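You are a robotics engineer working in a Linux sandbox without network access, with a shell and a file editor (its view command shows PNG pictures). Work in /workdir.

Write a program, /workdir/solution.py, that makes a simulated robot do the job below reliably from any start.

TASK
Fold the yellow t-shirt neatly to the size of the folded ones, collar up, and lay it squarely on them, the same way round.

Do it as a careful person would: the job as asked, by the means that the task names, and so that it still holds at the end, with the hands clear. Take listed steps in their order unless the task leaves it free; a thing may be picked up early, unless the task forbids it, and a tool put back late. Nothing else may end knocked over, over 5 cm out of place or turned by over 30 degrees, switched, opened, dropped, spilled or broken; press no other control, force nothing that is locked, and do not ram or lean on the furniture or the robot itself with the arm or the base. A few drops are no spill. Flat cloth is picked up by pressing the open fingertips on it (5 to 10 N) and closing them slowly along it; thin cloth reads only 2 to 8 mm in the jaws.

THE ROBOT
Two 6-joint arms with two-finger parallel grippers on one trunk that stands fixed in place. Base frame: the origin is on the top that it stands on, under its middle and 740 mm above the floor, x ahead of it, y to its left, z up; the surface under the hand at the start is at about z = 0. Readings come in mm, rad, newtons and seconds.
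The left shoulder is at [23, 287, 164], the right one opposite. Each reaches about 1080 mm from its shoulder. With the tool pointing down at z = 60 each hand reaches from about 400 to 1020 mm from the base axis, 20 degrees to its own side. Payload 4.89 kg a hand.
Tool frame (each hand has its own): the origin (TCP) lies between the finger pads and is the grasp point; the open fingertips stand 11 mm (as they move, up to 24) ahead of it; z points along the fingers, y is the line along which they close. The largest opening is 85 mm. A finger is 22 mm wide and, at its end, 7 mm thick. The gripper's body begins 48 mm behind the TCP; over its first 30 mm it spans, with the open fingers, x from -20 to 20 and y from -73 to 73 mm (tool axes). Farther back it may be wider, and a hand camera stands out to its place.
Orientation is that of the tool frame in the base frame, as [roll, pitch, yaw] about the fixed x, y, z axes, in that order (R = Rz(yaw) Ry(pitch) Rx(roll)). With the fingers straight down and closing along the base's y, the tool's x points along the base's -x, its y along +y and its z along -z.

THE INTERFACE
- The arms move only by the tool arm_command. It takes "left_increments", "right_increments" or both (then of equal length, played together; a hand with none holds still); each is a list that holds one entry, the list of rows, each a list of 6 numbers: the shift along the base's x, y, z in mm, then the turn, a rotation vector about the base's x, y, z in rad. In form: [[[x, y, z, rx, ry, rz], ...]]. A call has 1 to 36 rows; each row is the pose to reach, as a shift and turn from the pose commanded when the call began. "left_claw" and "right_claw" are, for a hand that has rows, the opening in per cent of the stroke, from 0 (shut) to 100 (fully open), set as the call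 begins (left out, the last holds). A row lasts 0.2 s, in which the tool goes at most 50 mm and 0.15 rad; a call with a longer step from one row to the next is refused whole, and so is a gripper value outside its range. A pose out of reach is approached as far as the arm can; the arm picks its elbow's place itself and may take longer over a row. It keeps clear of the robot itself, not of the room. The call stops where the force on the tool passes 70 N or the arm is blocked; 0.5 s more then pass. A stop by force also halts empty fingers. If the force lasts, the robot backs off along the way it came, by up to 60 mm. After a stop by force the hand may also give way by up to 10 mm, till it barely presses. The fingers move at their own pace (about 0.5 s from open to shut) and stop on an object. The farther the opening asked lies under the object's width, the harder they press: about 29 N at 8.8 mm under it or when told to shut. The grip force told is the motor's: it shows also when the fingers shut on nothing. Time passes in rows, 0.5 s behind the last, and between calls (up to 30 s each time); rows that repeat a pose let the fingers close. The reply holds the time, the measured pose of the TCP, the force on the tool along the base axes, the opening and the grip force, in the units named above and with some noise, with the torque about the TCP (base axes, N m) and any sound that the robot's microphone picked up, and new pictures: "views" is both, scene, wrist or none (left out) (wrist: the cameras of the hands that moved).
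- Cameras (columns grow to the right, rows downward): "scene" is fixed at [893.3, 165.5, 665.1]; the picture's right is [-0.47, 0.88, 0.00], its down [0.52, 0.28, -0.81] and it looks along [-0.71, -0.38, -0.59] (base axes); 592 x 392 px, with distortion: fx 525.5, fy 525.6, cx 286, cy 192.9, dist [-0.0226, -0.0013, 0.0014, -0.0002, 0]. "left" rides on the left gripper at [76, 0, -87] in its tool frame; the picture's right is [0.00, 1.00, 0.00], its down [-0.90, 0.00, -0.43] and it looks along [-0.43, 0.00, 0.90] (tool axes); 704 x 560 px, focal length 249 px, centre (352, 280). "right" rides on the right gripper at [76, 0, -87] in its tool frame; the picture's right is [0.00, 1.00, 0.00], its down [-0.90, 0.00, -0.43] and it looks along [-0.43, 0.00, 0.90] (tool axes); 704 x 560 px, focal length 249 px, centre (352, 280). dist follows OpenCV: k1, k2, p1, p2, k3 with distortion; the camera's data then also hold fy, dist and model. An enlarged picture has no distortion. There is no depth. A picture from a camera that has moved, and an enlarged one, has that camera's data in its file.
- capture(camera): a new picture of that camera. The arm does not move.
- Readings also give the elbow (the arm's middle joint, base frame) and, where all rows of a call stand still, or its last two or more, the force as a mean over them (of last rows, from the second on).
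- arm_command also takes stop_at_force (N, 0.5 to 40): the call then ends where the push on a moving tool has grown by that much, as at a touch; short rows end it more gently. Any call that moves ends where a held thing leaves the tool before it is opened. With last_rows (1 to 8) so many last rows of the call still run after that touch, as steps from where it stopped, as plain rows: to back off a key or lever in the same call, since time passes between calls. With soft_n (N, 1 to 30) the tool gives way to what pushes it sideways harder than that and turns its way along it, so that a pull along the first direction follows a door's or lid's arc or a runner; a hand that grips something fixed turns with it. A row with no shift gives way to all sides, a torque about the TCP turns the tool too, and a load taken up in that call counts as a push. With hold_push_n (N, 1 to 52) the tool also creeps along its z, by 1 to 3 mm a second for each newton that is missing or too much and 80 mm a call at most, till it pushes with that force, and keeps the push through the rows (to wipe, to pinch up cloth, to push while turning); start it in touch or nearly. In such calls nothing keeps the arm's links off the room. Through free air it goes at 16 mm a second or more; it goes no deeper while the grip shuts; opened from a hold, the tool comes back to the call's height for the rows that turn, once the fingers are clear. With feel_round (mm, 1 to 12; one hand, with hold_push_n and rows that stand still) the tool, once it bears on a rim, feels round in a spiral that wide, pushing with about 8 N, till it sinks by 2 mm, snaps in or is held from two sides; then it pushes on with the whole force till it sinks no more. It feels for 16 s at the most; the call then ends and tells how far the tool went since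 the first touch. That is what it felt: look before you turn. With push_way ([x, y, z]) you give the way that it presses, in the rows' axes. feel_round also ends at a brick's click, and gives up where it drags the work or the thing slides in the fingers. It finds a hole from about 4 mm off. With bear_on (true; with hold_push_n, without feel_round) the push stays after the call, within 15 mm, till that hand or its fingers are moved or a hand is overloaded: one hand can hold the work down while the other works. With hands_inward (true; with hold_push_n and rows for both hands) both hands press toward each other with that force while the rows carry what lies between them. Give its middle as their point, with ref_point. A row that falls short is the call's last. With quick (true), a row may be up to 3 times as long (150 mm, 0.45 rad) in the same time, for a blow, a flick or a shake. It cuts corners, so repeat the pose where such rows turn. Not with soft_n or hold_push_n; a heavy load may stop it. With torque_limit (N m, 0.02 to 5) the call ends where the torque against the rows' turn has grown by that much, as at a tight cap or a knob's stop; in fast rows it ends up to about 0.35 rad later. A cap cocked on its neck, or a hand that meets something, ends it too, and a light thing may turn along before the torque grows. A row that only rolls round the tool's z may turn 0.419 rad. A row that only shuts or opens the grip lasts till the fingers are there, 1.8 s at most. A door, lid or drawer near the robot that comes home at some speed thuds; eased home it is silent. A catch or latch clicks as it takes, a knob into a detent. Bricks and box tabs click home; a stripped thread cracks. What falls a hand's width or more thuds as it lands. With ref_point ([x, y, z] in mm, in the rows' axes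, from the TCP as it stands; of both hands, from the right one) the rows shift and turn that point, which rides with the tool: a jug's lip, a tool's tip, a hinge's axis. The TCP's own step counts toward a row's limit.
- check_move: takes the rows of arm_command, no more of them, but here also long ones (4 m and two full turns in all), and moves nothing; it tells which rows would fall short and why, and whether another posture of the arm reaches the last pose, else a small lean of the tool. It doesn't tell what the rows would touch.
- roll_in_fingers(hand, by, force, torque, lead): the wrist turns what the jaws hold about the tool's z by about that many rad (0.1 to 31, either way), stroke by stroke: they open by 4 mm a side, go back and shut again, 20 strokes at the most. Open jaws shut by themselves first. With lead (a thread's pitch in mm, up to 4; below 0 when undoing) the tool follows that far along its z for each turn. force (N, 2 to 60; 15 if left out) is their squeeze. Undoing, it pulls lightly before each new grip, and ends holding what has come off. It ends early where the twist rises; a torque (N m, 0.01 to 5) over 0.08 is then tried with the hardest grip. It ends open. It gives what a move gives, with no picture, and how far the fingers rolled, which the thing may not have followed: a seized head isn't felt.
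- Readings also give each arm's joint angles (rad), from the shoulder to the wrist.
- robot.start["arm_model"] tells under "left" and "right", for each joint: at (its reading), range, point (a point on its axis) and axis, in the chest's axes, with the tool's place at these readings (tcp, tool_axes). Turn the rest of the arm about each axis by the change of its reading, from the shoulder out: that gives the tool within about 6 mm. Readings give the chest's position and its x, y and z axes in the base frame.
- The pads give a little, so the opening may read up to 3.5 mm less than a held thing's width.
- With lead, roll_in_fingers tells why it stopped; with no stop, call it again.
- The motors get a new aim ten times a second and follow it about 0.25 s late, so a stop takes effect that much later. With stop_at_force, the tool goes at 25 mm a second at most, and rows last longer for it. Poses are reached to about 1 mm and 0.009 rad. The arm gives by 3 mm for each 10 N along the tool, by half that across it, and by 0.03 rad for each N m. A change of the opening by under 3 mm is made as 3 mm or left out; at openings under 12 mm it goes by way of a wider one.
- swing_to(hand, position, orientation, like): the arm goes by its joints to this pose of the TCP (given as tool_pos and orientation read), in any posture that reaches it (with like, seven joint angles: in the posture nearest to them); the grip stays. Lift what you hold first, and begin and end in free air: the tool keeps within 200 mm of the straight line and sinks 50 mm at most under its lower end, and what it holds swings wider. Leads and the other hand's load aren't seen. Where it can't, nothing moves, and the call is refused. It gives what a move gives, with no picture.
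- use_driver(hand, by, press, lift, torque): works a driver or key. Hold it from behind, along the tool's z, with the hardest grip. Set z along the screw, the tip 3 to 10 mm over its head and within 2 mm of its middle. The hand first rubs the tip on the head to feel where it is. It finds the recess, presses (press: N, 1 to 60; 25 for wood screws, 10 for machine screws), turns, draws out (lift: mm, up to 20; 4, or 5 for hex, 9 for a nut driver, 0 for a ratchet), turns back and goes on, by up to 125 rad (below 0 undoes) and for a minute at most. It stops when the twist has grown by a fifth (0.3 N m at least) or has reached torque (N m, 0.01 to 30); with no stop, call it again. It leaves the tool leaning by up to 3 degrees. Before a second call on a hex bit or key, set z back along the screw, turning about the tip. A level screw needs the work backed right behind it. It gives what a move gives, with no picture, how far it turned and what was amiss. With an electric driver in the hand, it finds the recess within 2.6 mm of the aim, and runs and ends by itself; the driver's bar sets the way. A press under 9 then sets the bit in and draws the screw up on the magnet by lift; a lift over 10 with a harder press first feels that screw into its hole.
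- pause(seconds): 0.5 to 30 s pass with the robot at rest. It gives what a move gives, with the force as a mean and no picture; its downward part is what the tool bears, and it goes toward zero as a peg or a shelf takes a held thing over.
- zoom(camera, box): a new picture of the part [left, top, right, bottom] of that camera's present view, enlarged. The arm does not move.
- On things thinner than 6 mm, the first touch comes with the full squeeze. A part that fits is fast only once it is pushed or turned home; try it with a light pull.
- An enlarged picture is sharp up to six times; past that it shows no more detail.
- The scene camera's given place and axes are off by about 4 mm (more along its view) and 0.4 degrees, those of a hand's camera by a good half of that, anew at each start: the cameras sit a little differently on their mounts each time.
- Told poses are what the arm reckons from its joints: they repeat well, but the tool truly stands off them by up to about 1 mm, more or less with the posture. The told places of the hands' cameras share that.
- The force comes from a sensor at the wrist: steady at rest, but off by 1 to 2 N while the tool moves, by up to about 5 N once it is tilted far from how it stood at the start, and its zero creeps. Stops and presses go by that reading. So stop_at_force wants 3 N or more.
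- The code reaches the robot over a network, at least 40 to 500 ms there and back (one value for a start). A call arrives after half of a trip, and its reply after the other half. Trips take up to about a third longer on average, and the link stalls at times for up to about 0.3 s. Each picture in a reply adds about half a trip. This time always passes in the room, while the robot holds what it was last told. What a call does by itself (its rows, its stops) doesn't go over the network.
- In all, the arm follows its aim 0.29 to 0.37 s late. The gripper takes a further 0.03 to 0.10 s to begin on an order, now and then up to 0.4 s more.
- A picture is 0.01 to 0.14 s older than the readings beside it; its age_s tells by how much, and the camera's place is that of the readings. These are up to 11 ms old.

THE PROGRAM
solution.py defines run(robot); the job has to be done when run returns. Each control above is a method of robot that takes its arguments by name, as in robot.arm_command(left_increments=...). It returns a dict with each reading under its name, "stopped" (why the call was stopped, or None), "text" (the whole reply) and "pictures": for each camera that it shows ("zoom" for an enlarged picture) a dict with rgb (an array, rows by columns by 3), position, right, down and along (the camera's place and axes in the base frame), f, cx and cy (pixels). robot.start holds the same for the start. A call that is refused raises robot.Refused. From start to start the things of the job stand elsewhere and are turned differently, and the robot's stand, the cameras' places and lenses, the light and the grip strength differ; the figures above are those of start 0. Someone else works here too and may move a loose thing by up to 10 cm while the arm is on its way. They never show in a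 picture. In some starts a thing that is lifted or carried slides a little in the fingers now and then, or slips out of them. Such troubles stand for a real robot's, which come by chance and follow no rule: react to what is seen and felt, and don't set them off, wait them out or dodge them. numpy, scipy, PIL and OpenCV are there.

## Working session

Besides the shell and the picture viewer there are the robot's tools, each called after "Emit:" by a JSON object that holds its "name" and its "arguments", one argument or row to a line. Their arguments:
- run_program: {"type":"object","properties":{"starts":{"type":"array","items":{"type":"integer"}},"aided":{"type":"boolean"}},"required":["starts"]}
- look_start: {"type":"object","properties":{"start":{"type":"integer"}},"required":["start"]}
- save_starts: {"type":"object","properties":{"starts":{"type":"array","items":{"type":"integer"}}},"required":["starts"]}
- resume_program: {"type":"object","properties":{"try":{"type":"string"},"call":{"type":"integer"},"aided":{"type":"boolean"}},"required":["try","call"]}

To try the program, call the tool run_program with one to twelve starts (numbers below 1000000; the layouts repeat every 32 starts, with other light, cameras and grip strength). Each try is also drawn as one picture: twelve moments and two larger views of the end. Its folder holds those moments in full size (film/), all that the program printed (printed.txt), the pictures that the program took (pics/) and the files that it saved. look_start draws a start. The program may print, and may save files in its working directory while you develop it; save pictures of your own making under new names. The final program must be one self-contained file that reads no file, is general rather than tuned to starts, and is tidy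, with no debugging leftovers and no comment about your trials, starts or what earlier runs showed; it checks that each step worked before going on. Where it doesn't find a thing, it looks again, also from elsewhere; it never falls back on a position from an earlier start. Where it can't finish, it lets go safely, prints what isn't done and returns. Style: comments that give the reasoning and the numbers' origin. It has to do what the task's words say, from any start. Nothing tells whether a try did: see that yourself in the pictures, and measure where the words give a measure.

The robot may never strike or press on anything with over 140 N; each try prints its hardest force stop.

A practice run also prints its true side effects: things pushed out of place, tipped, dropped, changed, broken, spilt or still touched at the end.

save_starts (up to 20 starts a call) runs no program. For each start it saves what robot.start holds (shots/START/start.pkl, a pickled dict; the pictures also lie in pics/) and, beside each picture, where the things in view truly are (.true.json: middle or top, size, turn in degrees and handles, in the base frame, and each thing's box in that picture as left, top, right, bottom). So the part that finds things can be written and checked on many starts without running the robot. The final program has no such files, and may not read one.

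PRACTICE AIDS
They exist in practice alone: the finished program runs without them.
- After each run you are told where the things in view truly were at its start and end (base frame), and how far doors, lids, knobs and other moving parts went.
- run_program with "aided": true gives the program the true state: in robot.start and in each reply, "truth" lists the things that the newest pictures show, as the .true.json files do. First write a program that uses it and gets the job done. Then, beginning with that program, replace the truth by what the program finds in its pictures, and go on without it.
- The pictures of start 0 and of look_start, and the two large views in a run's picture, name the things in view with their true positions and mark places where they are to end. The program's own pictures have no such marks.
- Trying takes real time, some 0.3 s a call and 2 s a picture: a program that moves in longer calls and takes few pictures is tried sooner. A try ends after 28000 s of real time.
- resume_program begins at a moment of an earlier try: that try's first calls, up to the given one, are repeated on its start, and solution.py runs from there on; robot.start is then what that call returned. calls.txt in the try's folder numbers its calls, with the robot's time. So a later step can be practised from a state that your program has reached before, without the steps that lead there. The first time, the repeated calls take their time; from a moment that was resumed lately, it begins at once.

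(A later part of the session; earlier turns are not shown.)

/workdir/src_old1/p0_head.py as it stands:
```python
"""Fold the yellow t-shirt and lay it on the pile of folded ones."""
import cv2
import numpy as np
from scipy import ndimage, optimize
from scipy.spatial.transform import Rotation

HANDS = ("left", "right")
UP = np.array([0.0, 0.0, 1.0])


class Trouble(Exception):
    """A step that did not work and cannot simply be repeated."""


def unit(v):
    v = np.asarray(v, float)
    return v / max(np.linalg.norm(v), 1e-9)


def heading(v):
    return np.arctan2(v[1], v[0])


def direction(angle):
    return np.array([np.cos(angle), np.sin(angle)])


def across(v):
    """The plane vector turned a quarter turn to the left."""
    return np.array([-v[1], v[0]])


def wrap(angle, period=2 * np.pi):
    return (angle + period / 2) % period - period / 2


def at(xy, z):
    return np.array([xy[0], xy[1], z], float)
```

View /workdir/tmp/a.png

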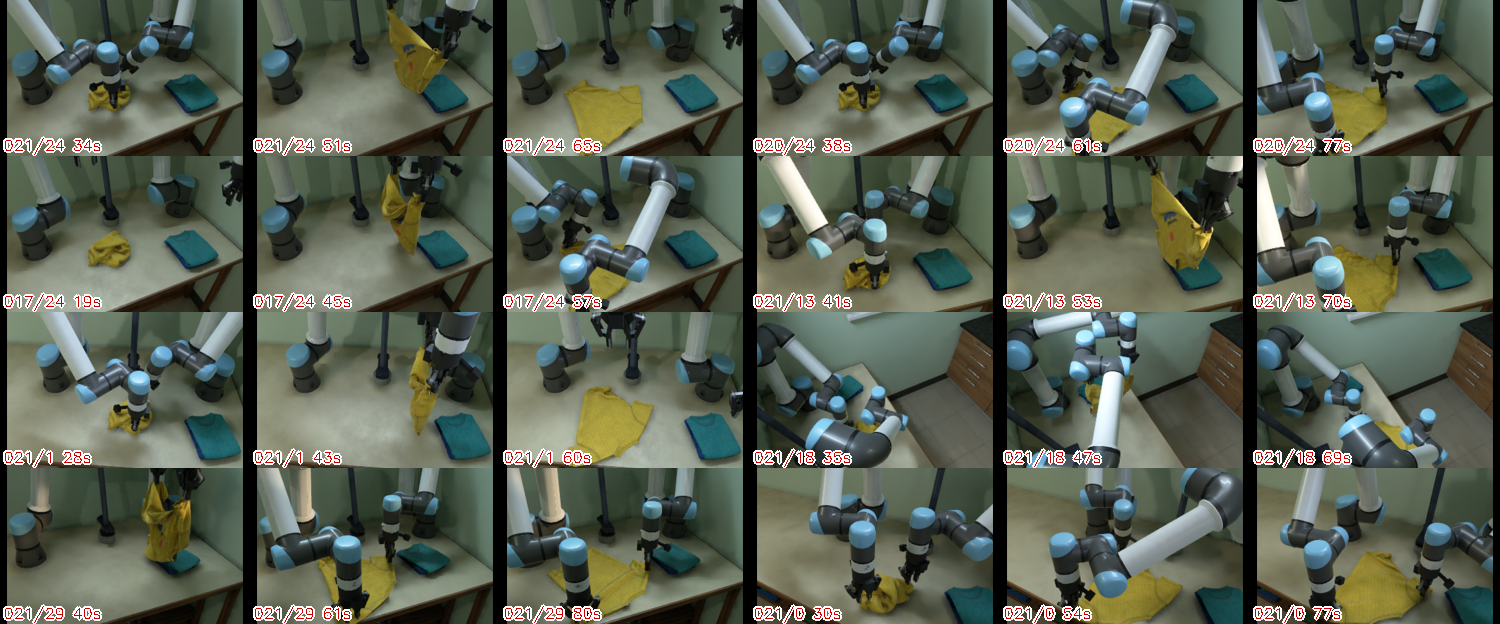

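```bash
cd /workdir; wc -l src/*.py dev/*.py; cat src/p0_head.py; cat src/p1_arm.py
```

```text
    46 src/p0_head.py
   428 src/p1_arm.py
   242 src/p2_see.py
   134 src/p3_room.py
   496 src/p4_job.py
     9 dev/build.py
    14 dev/col.py
     5 dev/dbg.py
    50 dev/dev2.py
    25 dev/devlib.py
    13 dev/e2.py
    27 dev/e3.py
    38 dev/e4.py
   118 dev/e5.py
    17 dev/e6.py
    21 dev/e7.py
    35 dev/e8.py
    92 dev/fake.py
    29 dev/fake0.py
    21 dev/fake5.py
    43 dev/feas.py
    24 dev/feas2.py
    60 dev/feas3.py
    10 dev/goals.py
     7 dev/guard.py
    26 dev/hang.py
    39 dev/kin.py
    28 dev/land2.py
    19 dev/landed.py
    26 dev/layouts.py
    14 dev/leans.py
    55 dev/lib0.py
     7 dev/m1.py
    11 dev/m2.py
    20 dev/mont.py
    11 dev/op1.py
     8 dev/ov2.py
    16 dev/overview.py
    13 dev/res.py
    14 dev/scenes.py
    18 dev/sides.py
    18 dev/t_collar.py
    11 dev/t_fit.py
    13 dev/t_flat.py
    10 dev/t_heap.py
    20 dev/t_heap2.py
    14 dev/t_pile.py
    24 dev/t_probe.py
    13 dev/t_probe2.py
    16 dev/t_rim.py
     7 dev/t_room.py
    30 dev/t_stereo.py
    16 dev/t_stereo2.py
     3 dev/tune.py
    32 dev/util.py
    34 dev/why.py
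  2590 total
"""Fold the yellow t-shirt and lay it on the pile of folded ones."""
import itertools

import cv2
import numpy as np
from scipy import ndimage
from scipy.spatial.transform import Rotation, Slerp

HANDS = ("left", "right")
UP = np.array([0.0, 0.0, 1.0])


class Trouble(Exception):
    """A step did not work; the shirt has to be put down and looked at afresh."""


def other_than(hand):
    return HANDS[1 - HANDS.index(hand)]


def unit(v):
    v = np.asarray(v, float)
    return v / max(np.linalg.norm(v), 1e-9)


def heading(v):
    return np.arctan2(v[1], v[0])


def direction(angle):
    return np.array([np.cos(angle), np.sin(angle)])


def across(v):
    """The plane vector turned a quarter turn to the left."""
    return np.array([-v[1], v[0]])


def wrap(angle, period=2 * np.pi):
    return (angle + period / 2) % period - period / 2


def at(xy, z):
    return np.array([xy[0], xy[1], z], float)


# ---------------------------------------------------------------- the arms

# Shut fingertips stand 24 mm ahead of the TCP. Every place in this program is that of the
# fingertips, so that the tool can lean without moving the cloth that it holds.
TIP = 24.0
FINGERS_DOWN = np.diag([-1.0, 1.0, -1.0])
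# Link lengths and sideways offsets in mm, read off arm_model.
UPPER_ARM, FOREARM, WRIST_LINK, TOOL_LINK = 425.0, 392.0, 100.0, 242.0
SHOULDER_OFFSET, ELBOW_OFFSET, WRIST_OFFSET = 138.0, 7.0, 134.0
# The robot's own mast as balls (x, y, z, radius): foot, bracket, and the pole that leans back.
MAST = np.array([[0, 0, 20, 55], [58, 0, 105, 35], [0, 0, 105, 42], [-60, 0, 105, 42]]
                + [[-0.215 * (z - 110), 0, z, 34] for z in range(150, 800, 45)], float)
CLEARANCE = 12.0  # kept between a link and anything else, on top of the rounded-up radii
LEAST_GAP = 5.0  # what will do in a tight spot
OWN_MARGIN = 32.0  # the robot itself stops a hand so far short of its own shoulder
LEANS = np.array([[0.0, 0.0]] + [np.radians(size) * direction(turn)
                                 for size in (8, 16, 24, 32, 40, 50, 62)
                                 for turn in np.arange(12) * np.pi / 6])


def tool_axes(yaw, leans):
    """Tool frames for fingers down, turned by yaw and then leant by level rotation vectors."""
    leans = np.atleast_2d(leans)
    lean = Rotation.from_rotvec(np.c_[leans, np.zeros(len(leans))])
    return (lean * Rotation.from_rotvec(yaw * UP)).as_matrix() @ FINGERS_DOWN


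class Arm:
    """The links of one arm as a chain of balls, for any number of tool poses at once."""

    # Link, the places of its balls along it, and their radius (housings rounded up).
    LINKS = (("base", (0, 0.5), 70), ("shoulder", (0, 0.5, 1), 63),
             ("upper", (0.15, 0.3, 0.45, 0.6, 0.75, 0.9), 52), ("elbow", (0, 0.5, 1), 62),
             ("fore", (0.15, 0.3, 0.45, 0.6, 0.75, 0.9), 46), ("wrist1", (0, 0.5, 1), 46),
             ("wrist2", (0, 0.5), 46), ("tool", (0, 0.33, 0.67, 1), 44),
             ("camera", (1,), 28), ("jaws", (0, 1), 30), ("fingers", (0, 1), 20))
    NAMES = np.array([name for name, places, _ in LINKS for _ in places])
    RADII = np.array([radius for _, places, radius in LINKS for _ in places], float)
    ROOT = np.isin(NAMES, ("base", "shoulder", "upper"))
    HAND = np.isin(NAMES, ("tool", "camera", "jaws", "fingers"))
    # The robot keeps the other arm farther from the large links than from the small ones.
    GUARDED = RADII + np.select([HAND, NAMES == "wrist2", np.isin(NAMES, ("fore", "wrist1"))], [0, 3, 15], 28)

    def __init__(self, hand, start):
        self.mirror = 1.0 if hand == "right" else -1.0
        self.base = np.array(start["arm_model"][hand]["point"][0]) + start["chest position"]

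    def balls(self, tip, axes, yaw=None):
        """Ball centres for each pose, and how far (mm) the pose is inside the arm's range.
        The yaw, where it is given, tells which way round the last joint got there."""
        z = axes[:, :, 2]
        tcp = tip - TIP * z
        wrist3 = tcp - TOOL_LINK * z
        out = wrist3 - self.base
        radius = np.hypot(out[:, 0], out[:, 1])
        swing = np.arctan2(out[:, 1], out[:, 0]) - self.mirror * np.arcsin(
            WRIST_OFFSET / np.maximum(radius, WRIST_OFFSET))
        ahead = np.stack([np.cos(swing), np.sin(swing), 0 * swing], 1)
        inward = self.mirror * np.cross(UP, ahead)
        link = self.mirror * np.cross(z, inward)
        link /= np.maximum(np.linalg.norm(link, axis=1, keepdims=True), 1e-6)
        wrist2 = wrist3 - WRIST_LINK * link
        wrist1 = wrist2 - (WRIST_OFFSET - ELBOW_OFFSET) * inward
        far, high = ((wrist1 - self.base) * ahead).sum(1), wrist1[:, 2] - self.base[2]
        span = np.maximum(np.hypot(far, high), 1.0)
        rise = np.arctan2(high, far) + np.arccos(np.clip(
            (UPPER_ARM ** 2 + span ** 2 - FOREARM ** 2) / (2 * UPPER_ARM * span), -1, 1))
        elbow = self.base + UPPER_ARM * (np.cos(rise)[:, None] * ahead + np.sin(rise)[:, None] * UP)
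        base = np.broadcast_to(self.base, tcp.shape)
        jaw, finger = 42 * axes[:, :, 1], 14 * axes[:, :, 1]
        ends = {"base": (base - 130 * UP, base), "shoulder": (base, base + 150 * inward),
                "upper": (base + SHOULDER_OFFSET * inward, elbow + SHOULDER_OFFSET * inward),
                "elbow": (elbow + 150 * inward, elbow), "fore": (elbow, wrist1),
                "wrist1": (wrist1 - 15 * inward, wrist2), "wrist2": (wrist2 - 15 * link, wrist3),
                "tool": (wrist3 - 15 * z, tcp - 100 * z),
                "camera": (tcp, tcp + 76 * axes[:, :, 0] - 92 * z),
                "jaws": (tcp - 55 * z - jaw, tcp - 55 * z + jaw),
                "fingers": (tcp - finger, tcp + finger)}
        centres = np.stack([ends[name][0] + place * (ends[name][1] - ends[name][0])
                            for name, places, _ in self.LINKS for place in places], 1)
        # The last joint turns 175 degrees either way from where the camera faces the wrist.
        twist = np.arctan2((axes[:, :, 1] * link).sum(1), -(axes[:, :, 0] * link).sum(1))
        if yaw is not None:
            twist = swing - yaw + wrap(twist - swing + yaw)
        room = np.min([UPPER_ARM + FOREARM - span, span - 130, radius - WRIST_OFFSET - 25,
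                       300 * (np.radians(170) - np.abs(twist))], 0)
        return centres, room

    def clearance(self, tip, axes, yaw, walls, others):
        """Least gap (mm) of each pose to the walls, the table, the mast, itself and the other arm."""
        centres, room = self.balls(tip, axes, yaw)
        moving = centres[:, self.NAMES != "base"]
        radii = self.RADII[self.NAMES != "base", None]
        gaps = [room, (moving[:, :, :2] - radii - walls[0]).min((1, 2)),
                (walls[1] - radii - moving[:, :, :2]).min((1, 2))]
        raised = ~np.isin(self.NAMES, ("base", "fingers"))
        gaps.append((centres[:, raised, 2] - self.RADII[raised]).min(1))
        gaps.append(ball_gap(centres, self.RADII, MAST[None, :, :3], MAST[:, 3]))
        if others is not None:
            gaps.append(ball_gap(centres, self.GUARDED, others, self.GUARDED))
        for outer, inner, keep in ((self.HAND | (self.NAMES == "wrist2"), self.ROOT, OWN_MARGIN),
                                   (self.HAND, self.NAMES == "fore", 0)):
            gaps.append(ball_gap(centres[:, outer], self.RADII[outer],
                                 centres[:, inner], self.RADII[inner]) - keep)
        return np.min(gaps, 0)


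def ball_gap(a, radii_a, b, radii_b):
    """Least gap between two sets of balls, for each pose."""
    squares = (a * a).sum(2)[:, :, None] + (b * b).sum(2)[:, None] - 2 * a @ b.transpose(0, 2, 1)
    return (np.sqrt(np.maximum(squares, 0)) - radii_a[:, None] - radii_b).min((1, 2))


class Pose:
    """Where the fingertips are to be. Unless a lean is given, the planner picks the one nearest to
    the wish that clears the room; "level" keeps both fingertips at one height, as a pinch needs."""

    def __init__(self, tip, yaw, lean=None, wish=(0.0, 0.0)):
        self.tip, self.yaw, self.lean = np.asarray(tip, float), float(yaw), lean
        self.wish = np.asarray(wish, float)

    def leans(self):
        if self.lean is None:
            return np.r_[[self.wish], LEANS]
        if isinstance(self.lean, str):
            return self.wish + np.radians(np.arange(-40, 41, 4))[:, None] * across(direction(self.yaw))
        return np.atleast_2d(self.lean)

    def leaning(self, lean):
        """The pose with its lean settled. The corner of a leaning fingertip stands lower."""
        lift = 9 * np.sin(np.linalg.norm(lean)) if isinstance(self.lean, str) else 0
        return Pose(self.tip + lift * UP, self.yaw, lean, self.wish)

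    def axes(self):
        return tool_axes(self.yaw, self.lean)[0]


def parked(hand):
    """Ahead of the hand's own shoulder, high enough to be out of the other hand's way."""
    return Pose((450, 340 if hand == "left" else -340, 330), 0)


def between(a, b, k, together):
    """The poses a share k of the way from a to b. Hands that carry something together swing
    round each other as they turn."""
    tips = {hand: a[hand].tip + k * (b[hand].tip - a[hand].tip) for hand in a}
    if together:
        turn = (b["left"].yaw - a["left"].yaw) * UP
        first, last = (ends["left"].tip - ends["right"].tip for ends in (a, b))
        half = (Rotation.from_rotvec(k * turn).apply((1 - k) * first)
                + Rotation.from_rotvec((k - 1) * turn).apply(k * last)) / 2
        middle = (tips["left"] + tips["right"]) / 2
        tips = {"left": middle + half, "right": middle - half}
    return {hand: Pose(tips[hand], a[hand].yaw + k * (b[hand].yaw - a[hand].yaw),
                       wish=a[hand].wish + k * (b[hand].wish - a[hand].wish)) for hand in a}


def resampled(way, counts):
    """Tips, tool frames and yaws along a way, with each leg cut into so many even steps."""
    marks = np.concatenate([[0]] + [i + np.arange(1, n + 1) / n for i, n in enumerate(counts)])
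    values = np.array([np.r_[pose.tip, pose.yaw] for pose in way])
    values = np.stack([np.interp(marks, range(len(way)), column) for column in values.T], 1)
    turns = Slerp(range(len(way)), Rotation.from_matrix([pose.axes() for pose in way]))
    return values[:, :3], turns(marks).as_matrix(), values[:, 3]


def crossed(ways):
    """Whether the left hand ever gets more than 25 degrees round to the right of the right one."""
    return len(ways) == 2 and any(unit(a.tip - b.tip)[1] < -0.42
                                  for a, b in zip(ways["left"], ways["right"]))


class Plan:
    """Ways with their leans chosen and points put between, and the least gap (mm) along them."""

    def __init__(self, ways, given, gap):
        self.ways, self.given, self.gap = ways, given, gap
        strain = max(np.linalg.norm(p.lean - p.wish) for way in ways.values() for p in way[1:])
        self.cost = strain + 0.1 * max(CLEARANCE + 4 - gap, 0)

    def part(self, first, last=None):
        """The stretch that leads to the given points number `first` to `last`, counted from 0."""
        begin, end = self.given[first], self.given[-1 if last is None else last + 1]
        return {hand: way[begin + 1:end + 1] for hand, way in self.ways.items()}

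    def back(self, last, first):
        """The stretch that leads back from the given point number `last` to number `first`."""
        begin, end = self.given[first + 1], self.given[last + 1]
        return {hand: way[begin:end + 1][::-1] for hand, way in self.ways.items()}

    def shifted(self, shifts):
        """The plan with some of its given points moved; shifts maps their numbers to vectors."""
        shifts = np.array([shifts.get(i, np.zeros(3)) for i in range(-1, len(self.given) - 1)])
        shifts = np.stack([np.interp(range(self.given[-1] + 1), self.given, column) for column in shifts.T], 1)
        return Plan({hand: [Pose(p.tip + shift, p.yaw, p.lean, p.wish) for p, shift in zip(way, shifts)]
                     for hand, way in self.ways.items()}, self.given, self.gap)


class Planner:
    """Chooses the tool's lean along a way so that no link meets a wall or the other arm."""

    def __init__(self, start, walls):
        self.arms = {hand: Arm(hand, start) for hand in HANDS}
        self.walls, self.known = walls, {}

    def balls(self, hand, pose):
        return self.arms[hand].balls(pose.tip[None], pose.axes()[None])[0]

    def gaps(self, hand, pose, others=None):
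        leans = pose.leans()
        tips = np.tile(pose.tip, (len(leans), 1))
        return self.arms[hand].clearance(tips, tool_axes(pose.yaw, leans), pose.yaw, self.walls, others)

    def _lean_along(self, hand, poses, others):
        """Dynamic programming over the way: little lean, changing slowly, always clear."""
        total, last, back, gaps = None, None, [], []
        for pose, balls in zip(poses, others):
            leans = pose.leans()
            gaps.append(self.gaps(hand, pose, balls))
            cost = np.linalg.norm(leans - pose.wish, axis=1)
            cost += 0.3 * np.maximum(CLEARANCE + 6 - gaps[-1], 0)
            if total is None:
                total = cost
            else:
                step = total + 8 * (((leans - pose.wish)[:, None] - last) ** 2).sum(2)
                back.append(step.argmin(1))
                total = cost + step.min(1)
            last = leans - pose.wish
        picks = [int(total.argmin())]
        for table in reversed(back):
            picks.insert(0, int(table[picks[0]]))
        chosen = [p.leaning(p.leans()[i]) for p, i in zip(poses, picks)]
        return chosen, [g[i] for g, i in zip(gaps, picks)]

    def _postures(self, hand, pose):
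        """The easiest postures for a pose rounded to 16 mm and 15 degrees: costs and balls."""
        cell, turn = np.round(pose.tip / 16), round(pose.yaw / (np.pi / 12)) % 12
        key = (hand, *cell, turn, pose.lean is None)
            leans = Pose(pose.tip, turn * np.pi / 12, pose.lean).leans()
            axes = np.concatenate([tool_axes(t * np.pi / 12, leans) for t in (turn, turn + 12)])
            tips = np.tile(16 * cell, (len(axes), 1))
            gaps = self.arms[hand].clearance(tips, axes, None, self.walls, None)
            costs = np.tile(np.linalg.norm(leans, axis=1), 2) + 0.05 * np.maximum(20 - gaps, 0)
            best = np.argsort(costs)[:24]
            self.known[key] = costs[best], self.arms[hand].balls(tips[best], axes[best])[0]

    def awkwardness(self, options, limit):
        """A quick guess at the cost of the best of these two-handed ways, about the lean in rad
        that it needs, for sifting many places. Anything past the limit counts as the limit."""
        for ways in options:
            worst = 0.0
            for left, right in zip(ways["left"][::-1], ways["right"][::-1]):
                costs, balls = self._postures("right", right)
                least = limit
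                for cost, own in zip(*self._postures("left", left)):
                    if max(cost, costs[0], worst) >= least:
                        break
                    gaps = ball_gap(balls, Arm.GUARDED, own[None], Arm.GUARDED)
                    least = min(least, (np.maximum(cost, costs) + 0.05 * np.maximum(20 - gaps, 0)).min())
                worst = max(worst, least)
                if worst >= limit:
                    break
            limit = worst
        return limit

    def plan(self, ways, together=()):
        """ways: for each hand a list of poses, all of one length, or one pose for a hand at rest.
        together: the numbers of the points to which both hands carry something."""
        moving = [hand for hand in ways if len(ways[hand]) > 1]
        dense, given = {hand: [ways[hand][0]] for hand in moving}, [0]
        for i in range(len(ways[moving[0]]) - 1):
            a, b = ({hand: ways[hand][i + step] for hand in moving} for step in (0, 1))
            # Steps short enough not to jump an obstacle, or the gap in the last joint's range.
            count = int(np.ceil(max(max(np.linalg.norm(b[h].tip - a[h].tip) / 95,
                                        abs(b[h].yaw - a[h].yaw) / 0.36, 1) for h in moving)))
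            for poses in [between(a, b, k / count, i in together) for k in range(1, count)] + [b]:
                for hand in moving:
                    dense[hand].append(poses[hand])
            given.append(given[-1] + count)
        resting = {hand: self.balls(hand, ways[hand][0]) for hand in ways if hand not in moving}
        plan = self._settle(dense, given, resting, moving)
        if len(moving) > 1 and plan.gap < CLEARANCE:
            plan = min(plan, self._settle(dense, given, resting, moving[::-1]), key=lambda p: p.cost)
        return plan

    def _settle(self, dense, given, resting, order):
        """With two hands on the move, each gives way to the other in turn."""
        balls = {hand: [resting.get(hand)] * (given[-1] + 1) for hand in HANDS}
        chosen, gaps = dict.fromkeys(dense), {}
        for turn, hand in enumerate(order * len(order)):
            chosen[hand], gaps[hand] = self._lean_along(hand, dense[hand], balls[other_than(hand)])
            balls[hand] = [self.balls(hand, pose) for pose in chosen[hand]]
            if turn == 1 and min(min(g) for g in gaps.values()) >= CLEARANCE + 6:
                break
        # The verdict takes in the poses halfway between, where a quick change of lean may cut a corner.
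        tracks = {hand: resampled(way, [2] * given[-1]) for hand, way in chosen.items()}
        balls = {**resting, **{hand: self.arms[hand].balls(*track)[0] for hand, track in tracks.items()}}
        gaps = np.min([self.arms[hand].clearance(*track, self.walls, balls[other_than(hand)])
                       for hand, track in tracks.items()], 0)
        # A way may begin in a tight spot, as long as it gets no tighter and soon leaves it.
        gaps[1:5] += max(CLEARANCE - gaps[0], 0)
        return Plan(chosen, given, gaps[1:].min())


class Hands:
    """Moves the arms along planned ways and keeps the newest readings."""

    def __init__(self, robot, walls):
        self.robot, self.reply = robot, robot.start
        self.planner = Planner(robot.start, walls)

    def pose(self, hand):
        axes = Rotation.from_euler("xyz", self.reply[hand + "_orientation"]).as_matrix()
        z = axes[:, 2]
        pivot = np.cross(-UP, z)
        lean = unit(pivot) * np.arctan2(np.linalg.norm(pivot), -z[2])
        y = Rotation.from_rotvec(-lean).apply(axes[:, 1])
        # The first and the last joint tell how many whole turns belong to the yaw.
        joints = self.reply[hand + "_joint angles"]
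        rough = self.planner.arms[hand].mirror * (joints[0] - joints[-1])
        yaw = rough + wrap(heading(y) - np.pi / 2 - rough)
        return Pose(self.reply[hand + "_tool_pos"] + TIP * z, yaw, lean[:2], lean[:2])

    def holds(self, hand):
        """Shut on nothing the jaws read 0.0 mm, on cloth 0.8 to 9 mm."""
        return 0.3 < self.reply[hand + "_opening"] < 16

    def plan(self, ways, together=()):
        return self.planner.plan({h: [self.pose(h)] + list(ways.get(h, [])) for h in HANDS}, together)

    def best_plan(self, options, together=()):
        """The easiest of these ways, with each gripper either way round; None if none is clear."""
        tries = []
        for ways in options:
            turned = {hand: self._either_way(hand, way) for hand, way in ways.items()}
            for picks in itertools.product(*turned.values()):
                tries.append((sum(guess for guess, _ in picks), dict(zip(ways, (w for _, w in picks)))))
        best = None
        for _, ways in sorted(tries, key=lambda entry: entry[0])[:6]:
            plan = self.plan(ways, together)
            if plan.gap >= LEAST_GAP and (best is None or plan.cost < best.cost):
                best = plan
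            if best and best.cost < 0.45:
                break
        return best

    def _either_way(self, hand, way):
        """The way with the gripper turned by each half turn that its last joint allows."""
        middle, found = (-0.5 if hand == "left" else 0.5), []
        for turn in np.pi * np.arange(-3, 4):
            twist = max(abs(p.yaw + turn - middle) for p in way)
            if twist < 3.3:
                poses = [Pose(p.tip, p.yaw + turn, p.lean, p.wish) for p in way]
                gap = min(self.planner.gaps(hand, p).max() for p in poses)
                if gap >= LEAST_GAP:
                    found.append((twist + 0.1 * max(20 - gap, 0), poses))
        return found

    def command(self, rows, opening=None, **options):
        for hand in rows:
            options[hand + "_increments"] = [np.asarray(rows[hand]).tolist()]
            if opening is not None:
                options[hand + "_claw"] = min(opening / 0.85, 100.0)
        self.reply = self.robot.arm_command(**options)
        return self.reply["stopped"]

    def move(self, ways, step=48.0, opening=None, **options):
        """Follow the ways at `step` mm a row. Returns why the robot stopped short, or None."""
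        plan = self.plan(ways)
        if plan.gap < 0:
            plan = self.plan({hand: [Pose(p.tip, p.yaw, None, p.wish) for p in way]
                              for hand, way in ways.items()})
        if plan.gap < 0:
            raise Trouble("the arms have no room for a move")
        counts = 1
        for way in plan.ways.values():
            shifts = np.linalg.norm(np.diff([pose.tip for pose in way], axis=0), axis=1)
            frames = Rotation.from_matrix([pose.axes() for pose in way])
            turns = (frames[1:] * frames[:-1].inv()).magnitude()
            counts = np.max(np.broadcast_arrays(counts, shifts / step, turns / 0.14,
                                                (shifts + TIP * turns) / 49), 0)
        tracks = {hand: resampled(way, np.ceil(counts).astype(int)) for hand, way in plan.ways.items()}
        for first in range(0, int(np.ceil(counts).sum()), 36):
            rows, ends = {}, {}
            for hand, track in tracks.items():
                tips, axes, _ = (values[first:first + 37] for values in track)
                tcps = tips - TIP * axes[:, :, 2]
                rows[hand] = np.c_[tcps[1:] - tcps[0], Rotation.from_matrix(axes[1:] @ axes[0].T).as_rotvec()]
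                ends[hand] = tips[-1]
            stopped = self.command(rows, opening, **options)
            if stopped or any(np.linalg.norm(self.pose(hand).tip - tip) > 20 for hand, tip in ends.items()):
                return stopped or "an arm fell short"
        return None

    def travel(self, goals):
        """Take both empty hands up from the table and to poses: at once if there is room, or else
        one after the other by way of their own sides."""
        now = {hand: self.pose(hand) for hand in HANDS}
        if all(np.linalg.norm(now[hand].tip - goals[hand].tip) < 5 for hand in HANDS):
            return
        routes = []
        for rise in (110, 50):
            ups = {hand: Pose(at(p.tip, max(p.tip[2], min(p.tip[2] + rise, 200))), p.yaw)
                   for hand, p in now.items()}
            outs = {hand: Pose((max(p.tip[0], 340), *p.tip[1:]), p.yaw) for hand, p in ups.items()}
            routes.append({hand: [ups[hand], goals[hand]] for hand in HANDS})
            routes.append({hand: [ups[hand], outs[hand], goals[hand]] for hand in HANDS})
            for first, second in (HANDS, HANDS[::-1]):
                leave = {hand: [outs[hand], Pose(parked(hand).tip, now[hand].yaw)] for hand in HANDS}
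                routes.append({first: [ups[first], *leave[first], *[parked(first)] * 2, goals[first]],
                               second: [ups[second]] * 3 + leave[second] + [goals[second]]})
        best = None
        for ways in routes:
            plan = self.plan(ways)
            if best is None or (plan.gap < LEAST_GAP, plan.cost) < (best.gap < LEAST_GAP, best.cost):
                best = plan
            if best.gap >= CLEARANCE and best.cost < 1:
                break
        stopped = self.move(best.part(0), opening=40)
        if stopped:
            raise Trouble(f"a move went wrong: {stopped}")

    def stay(self, hands, rows=1, opening=None, **options):
        return self.command({hand: np.zeros((rows, 6)) for hand in hands}, opening, **options)
```

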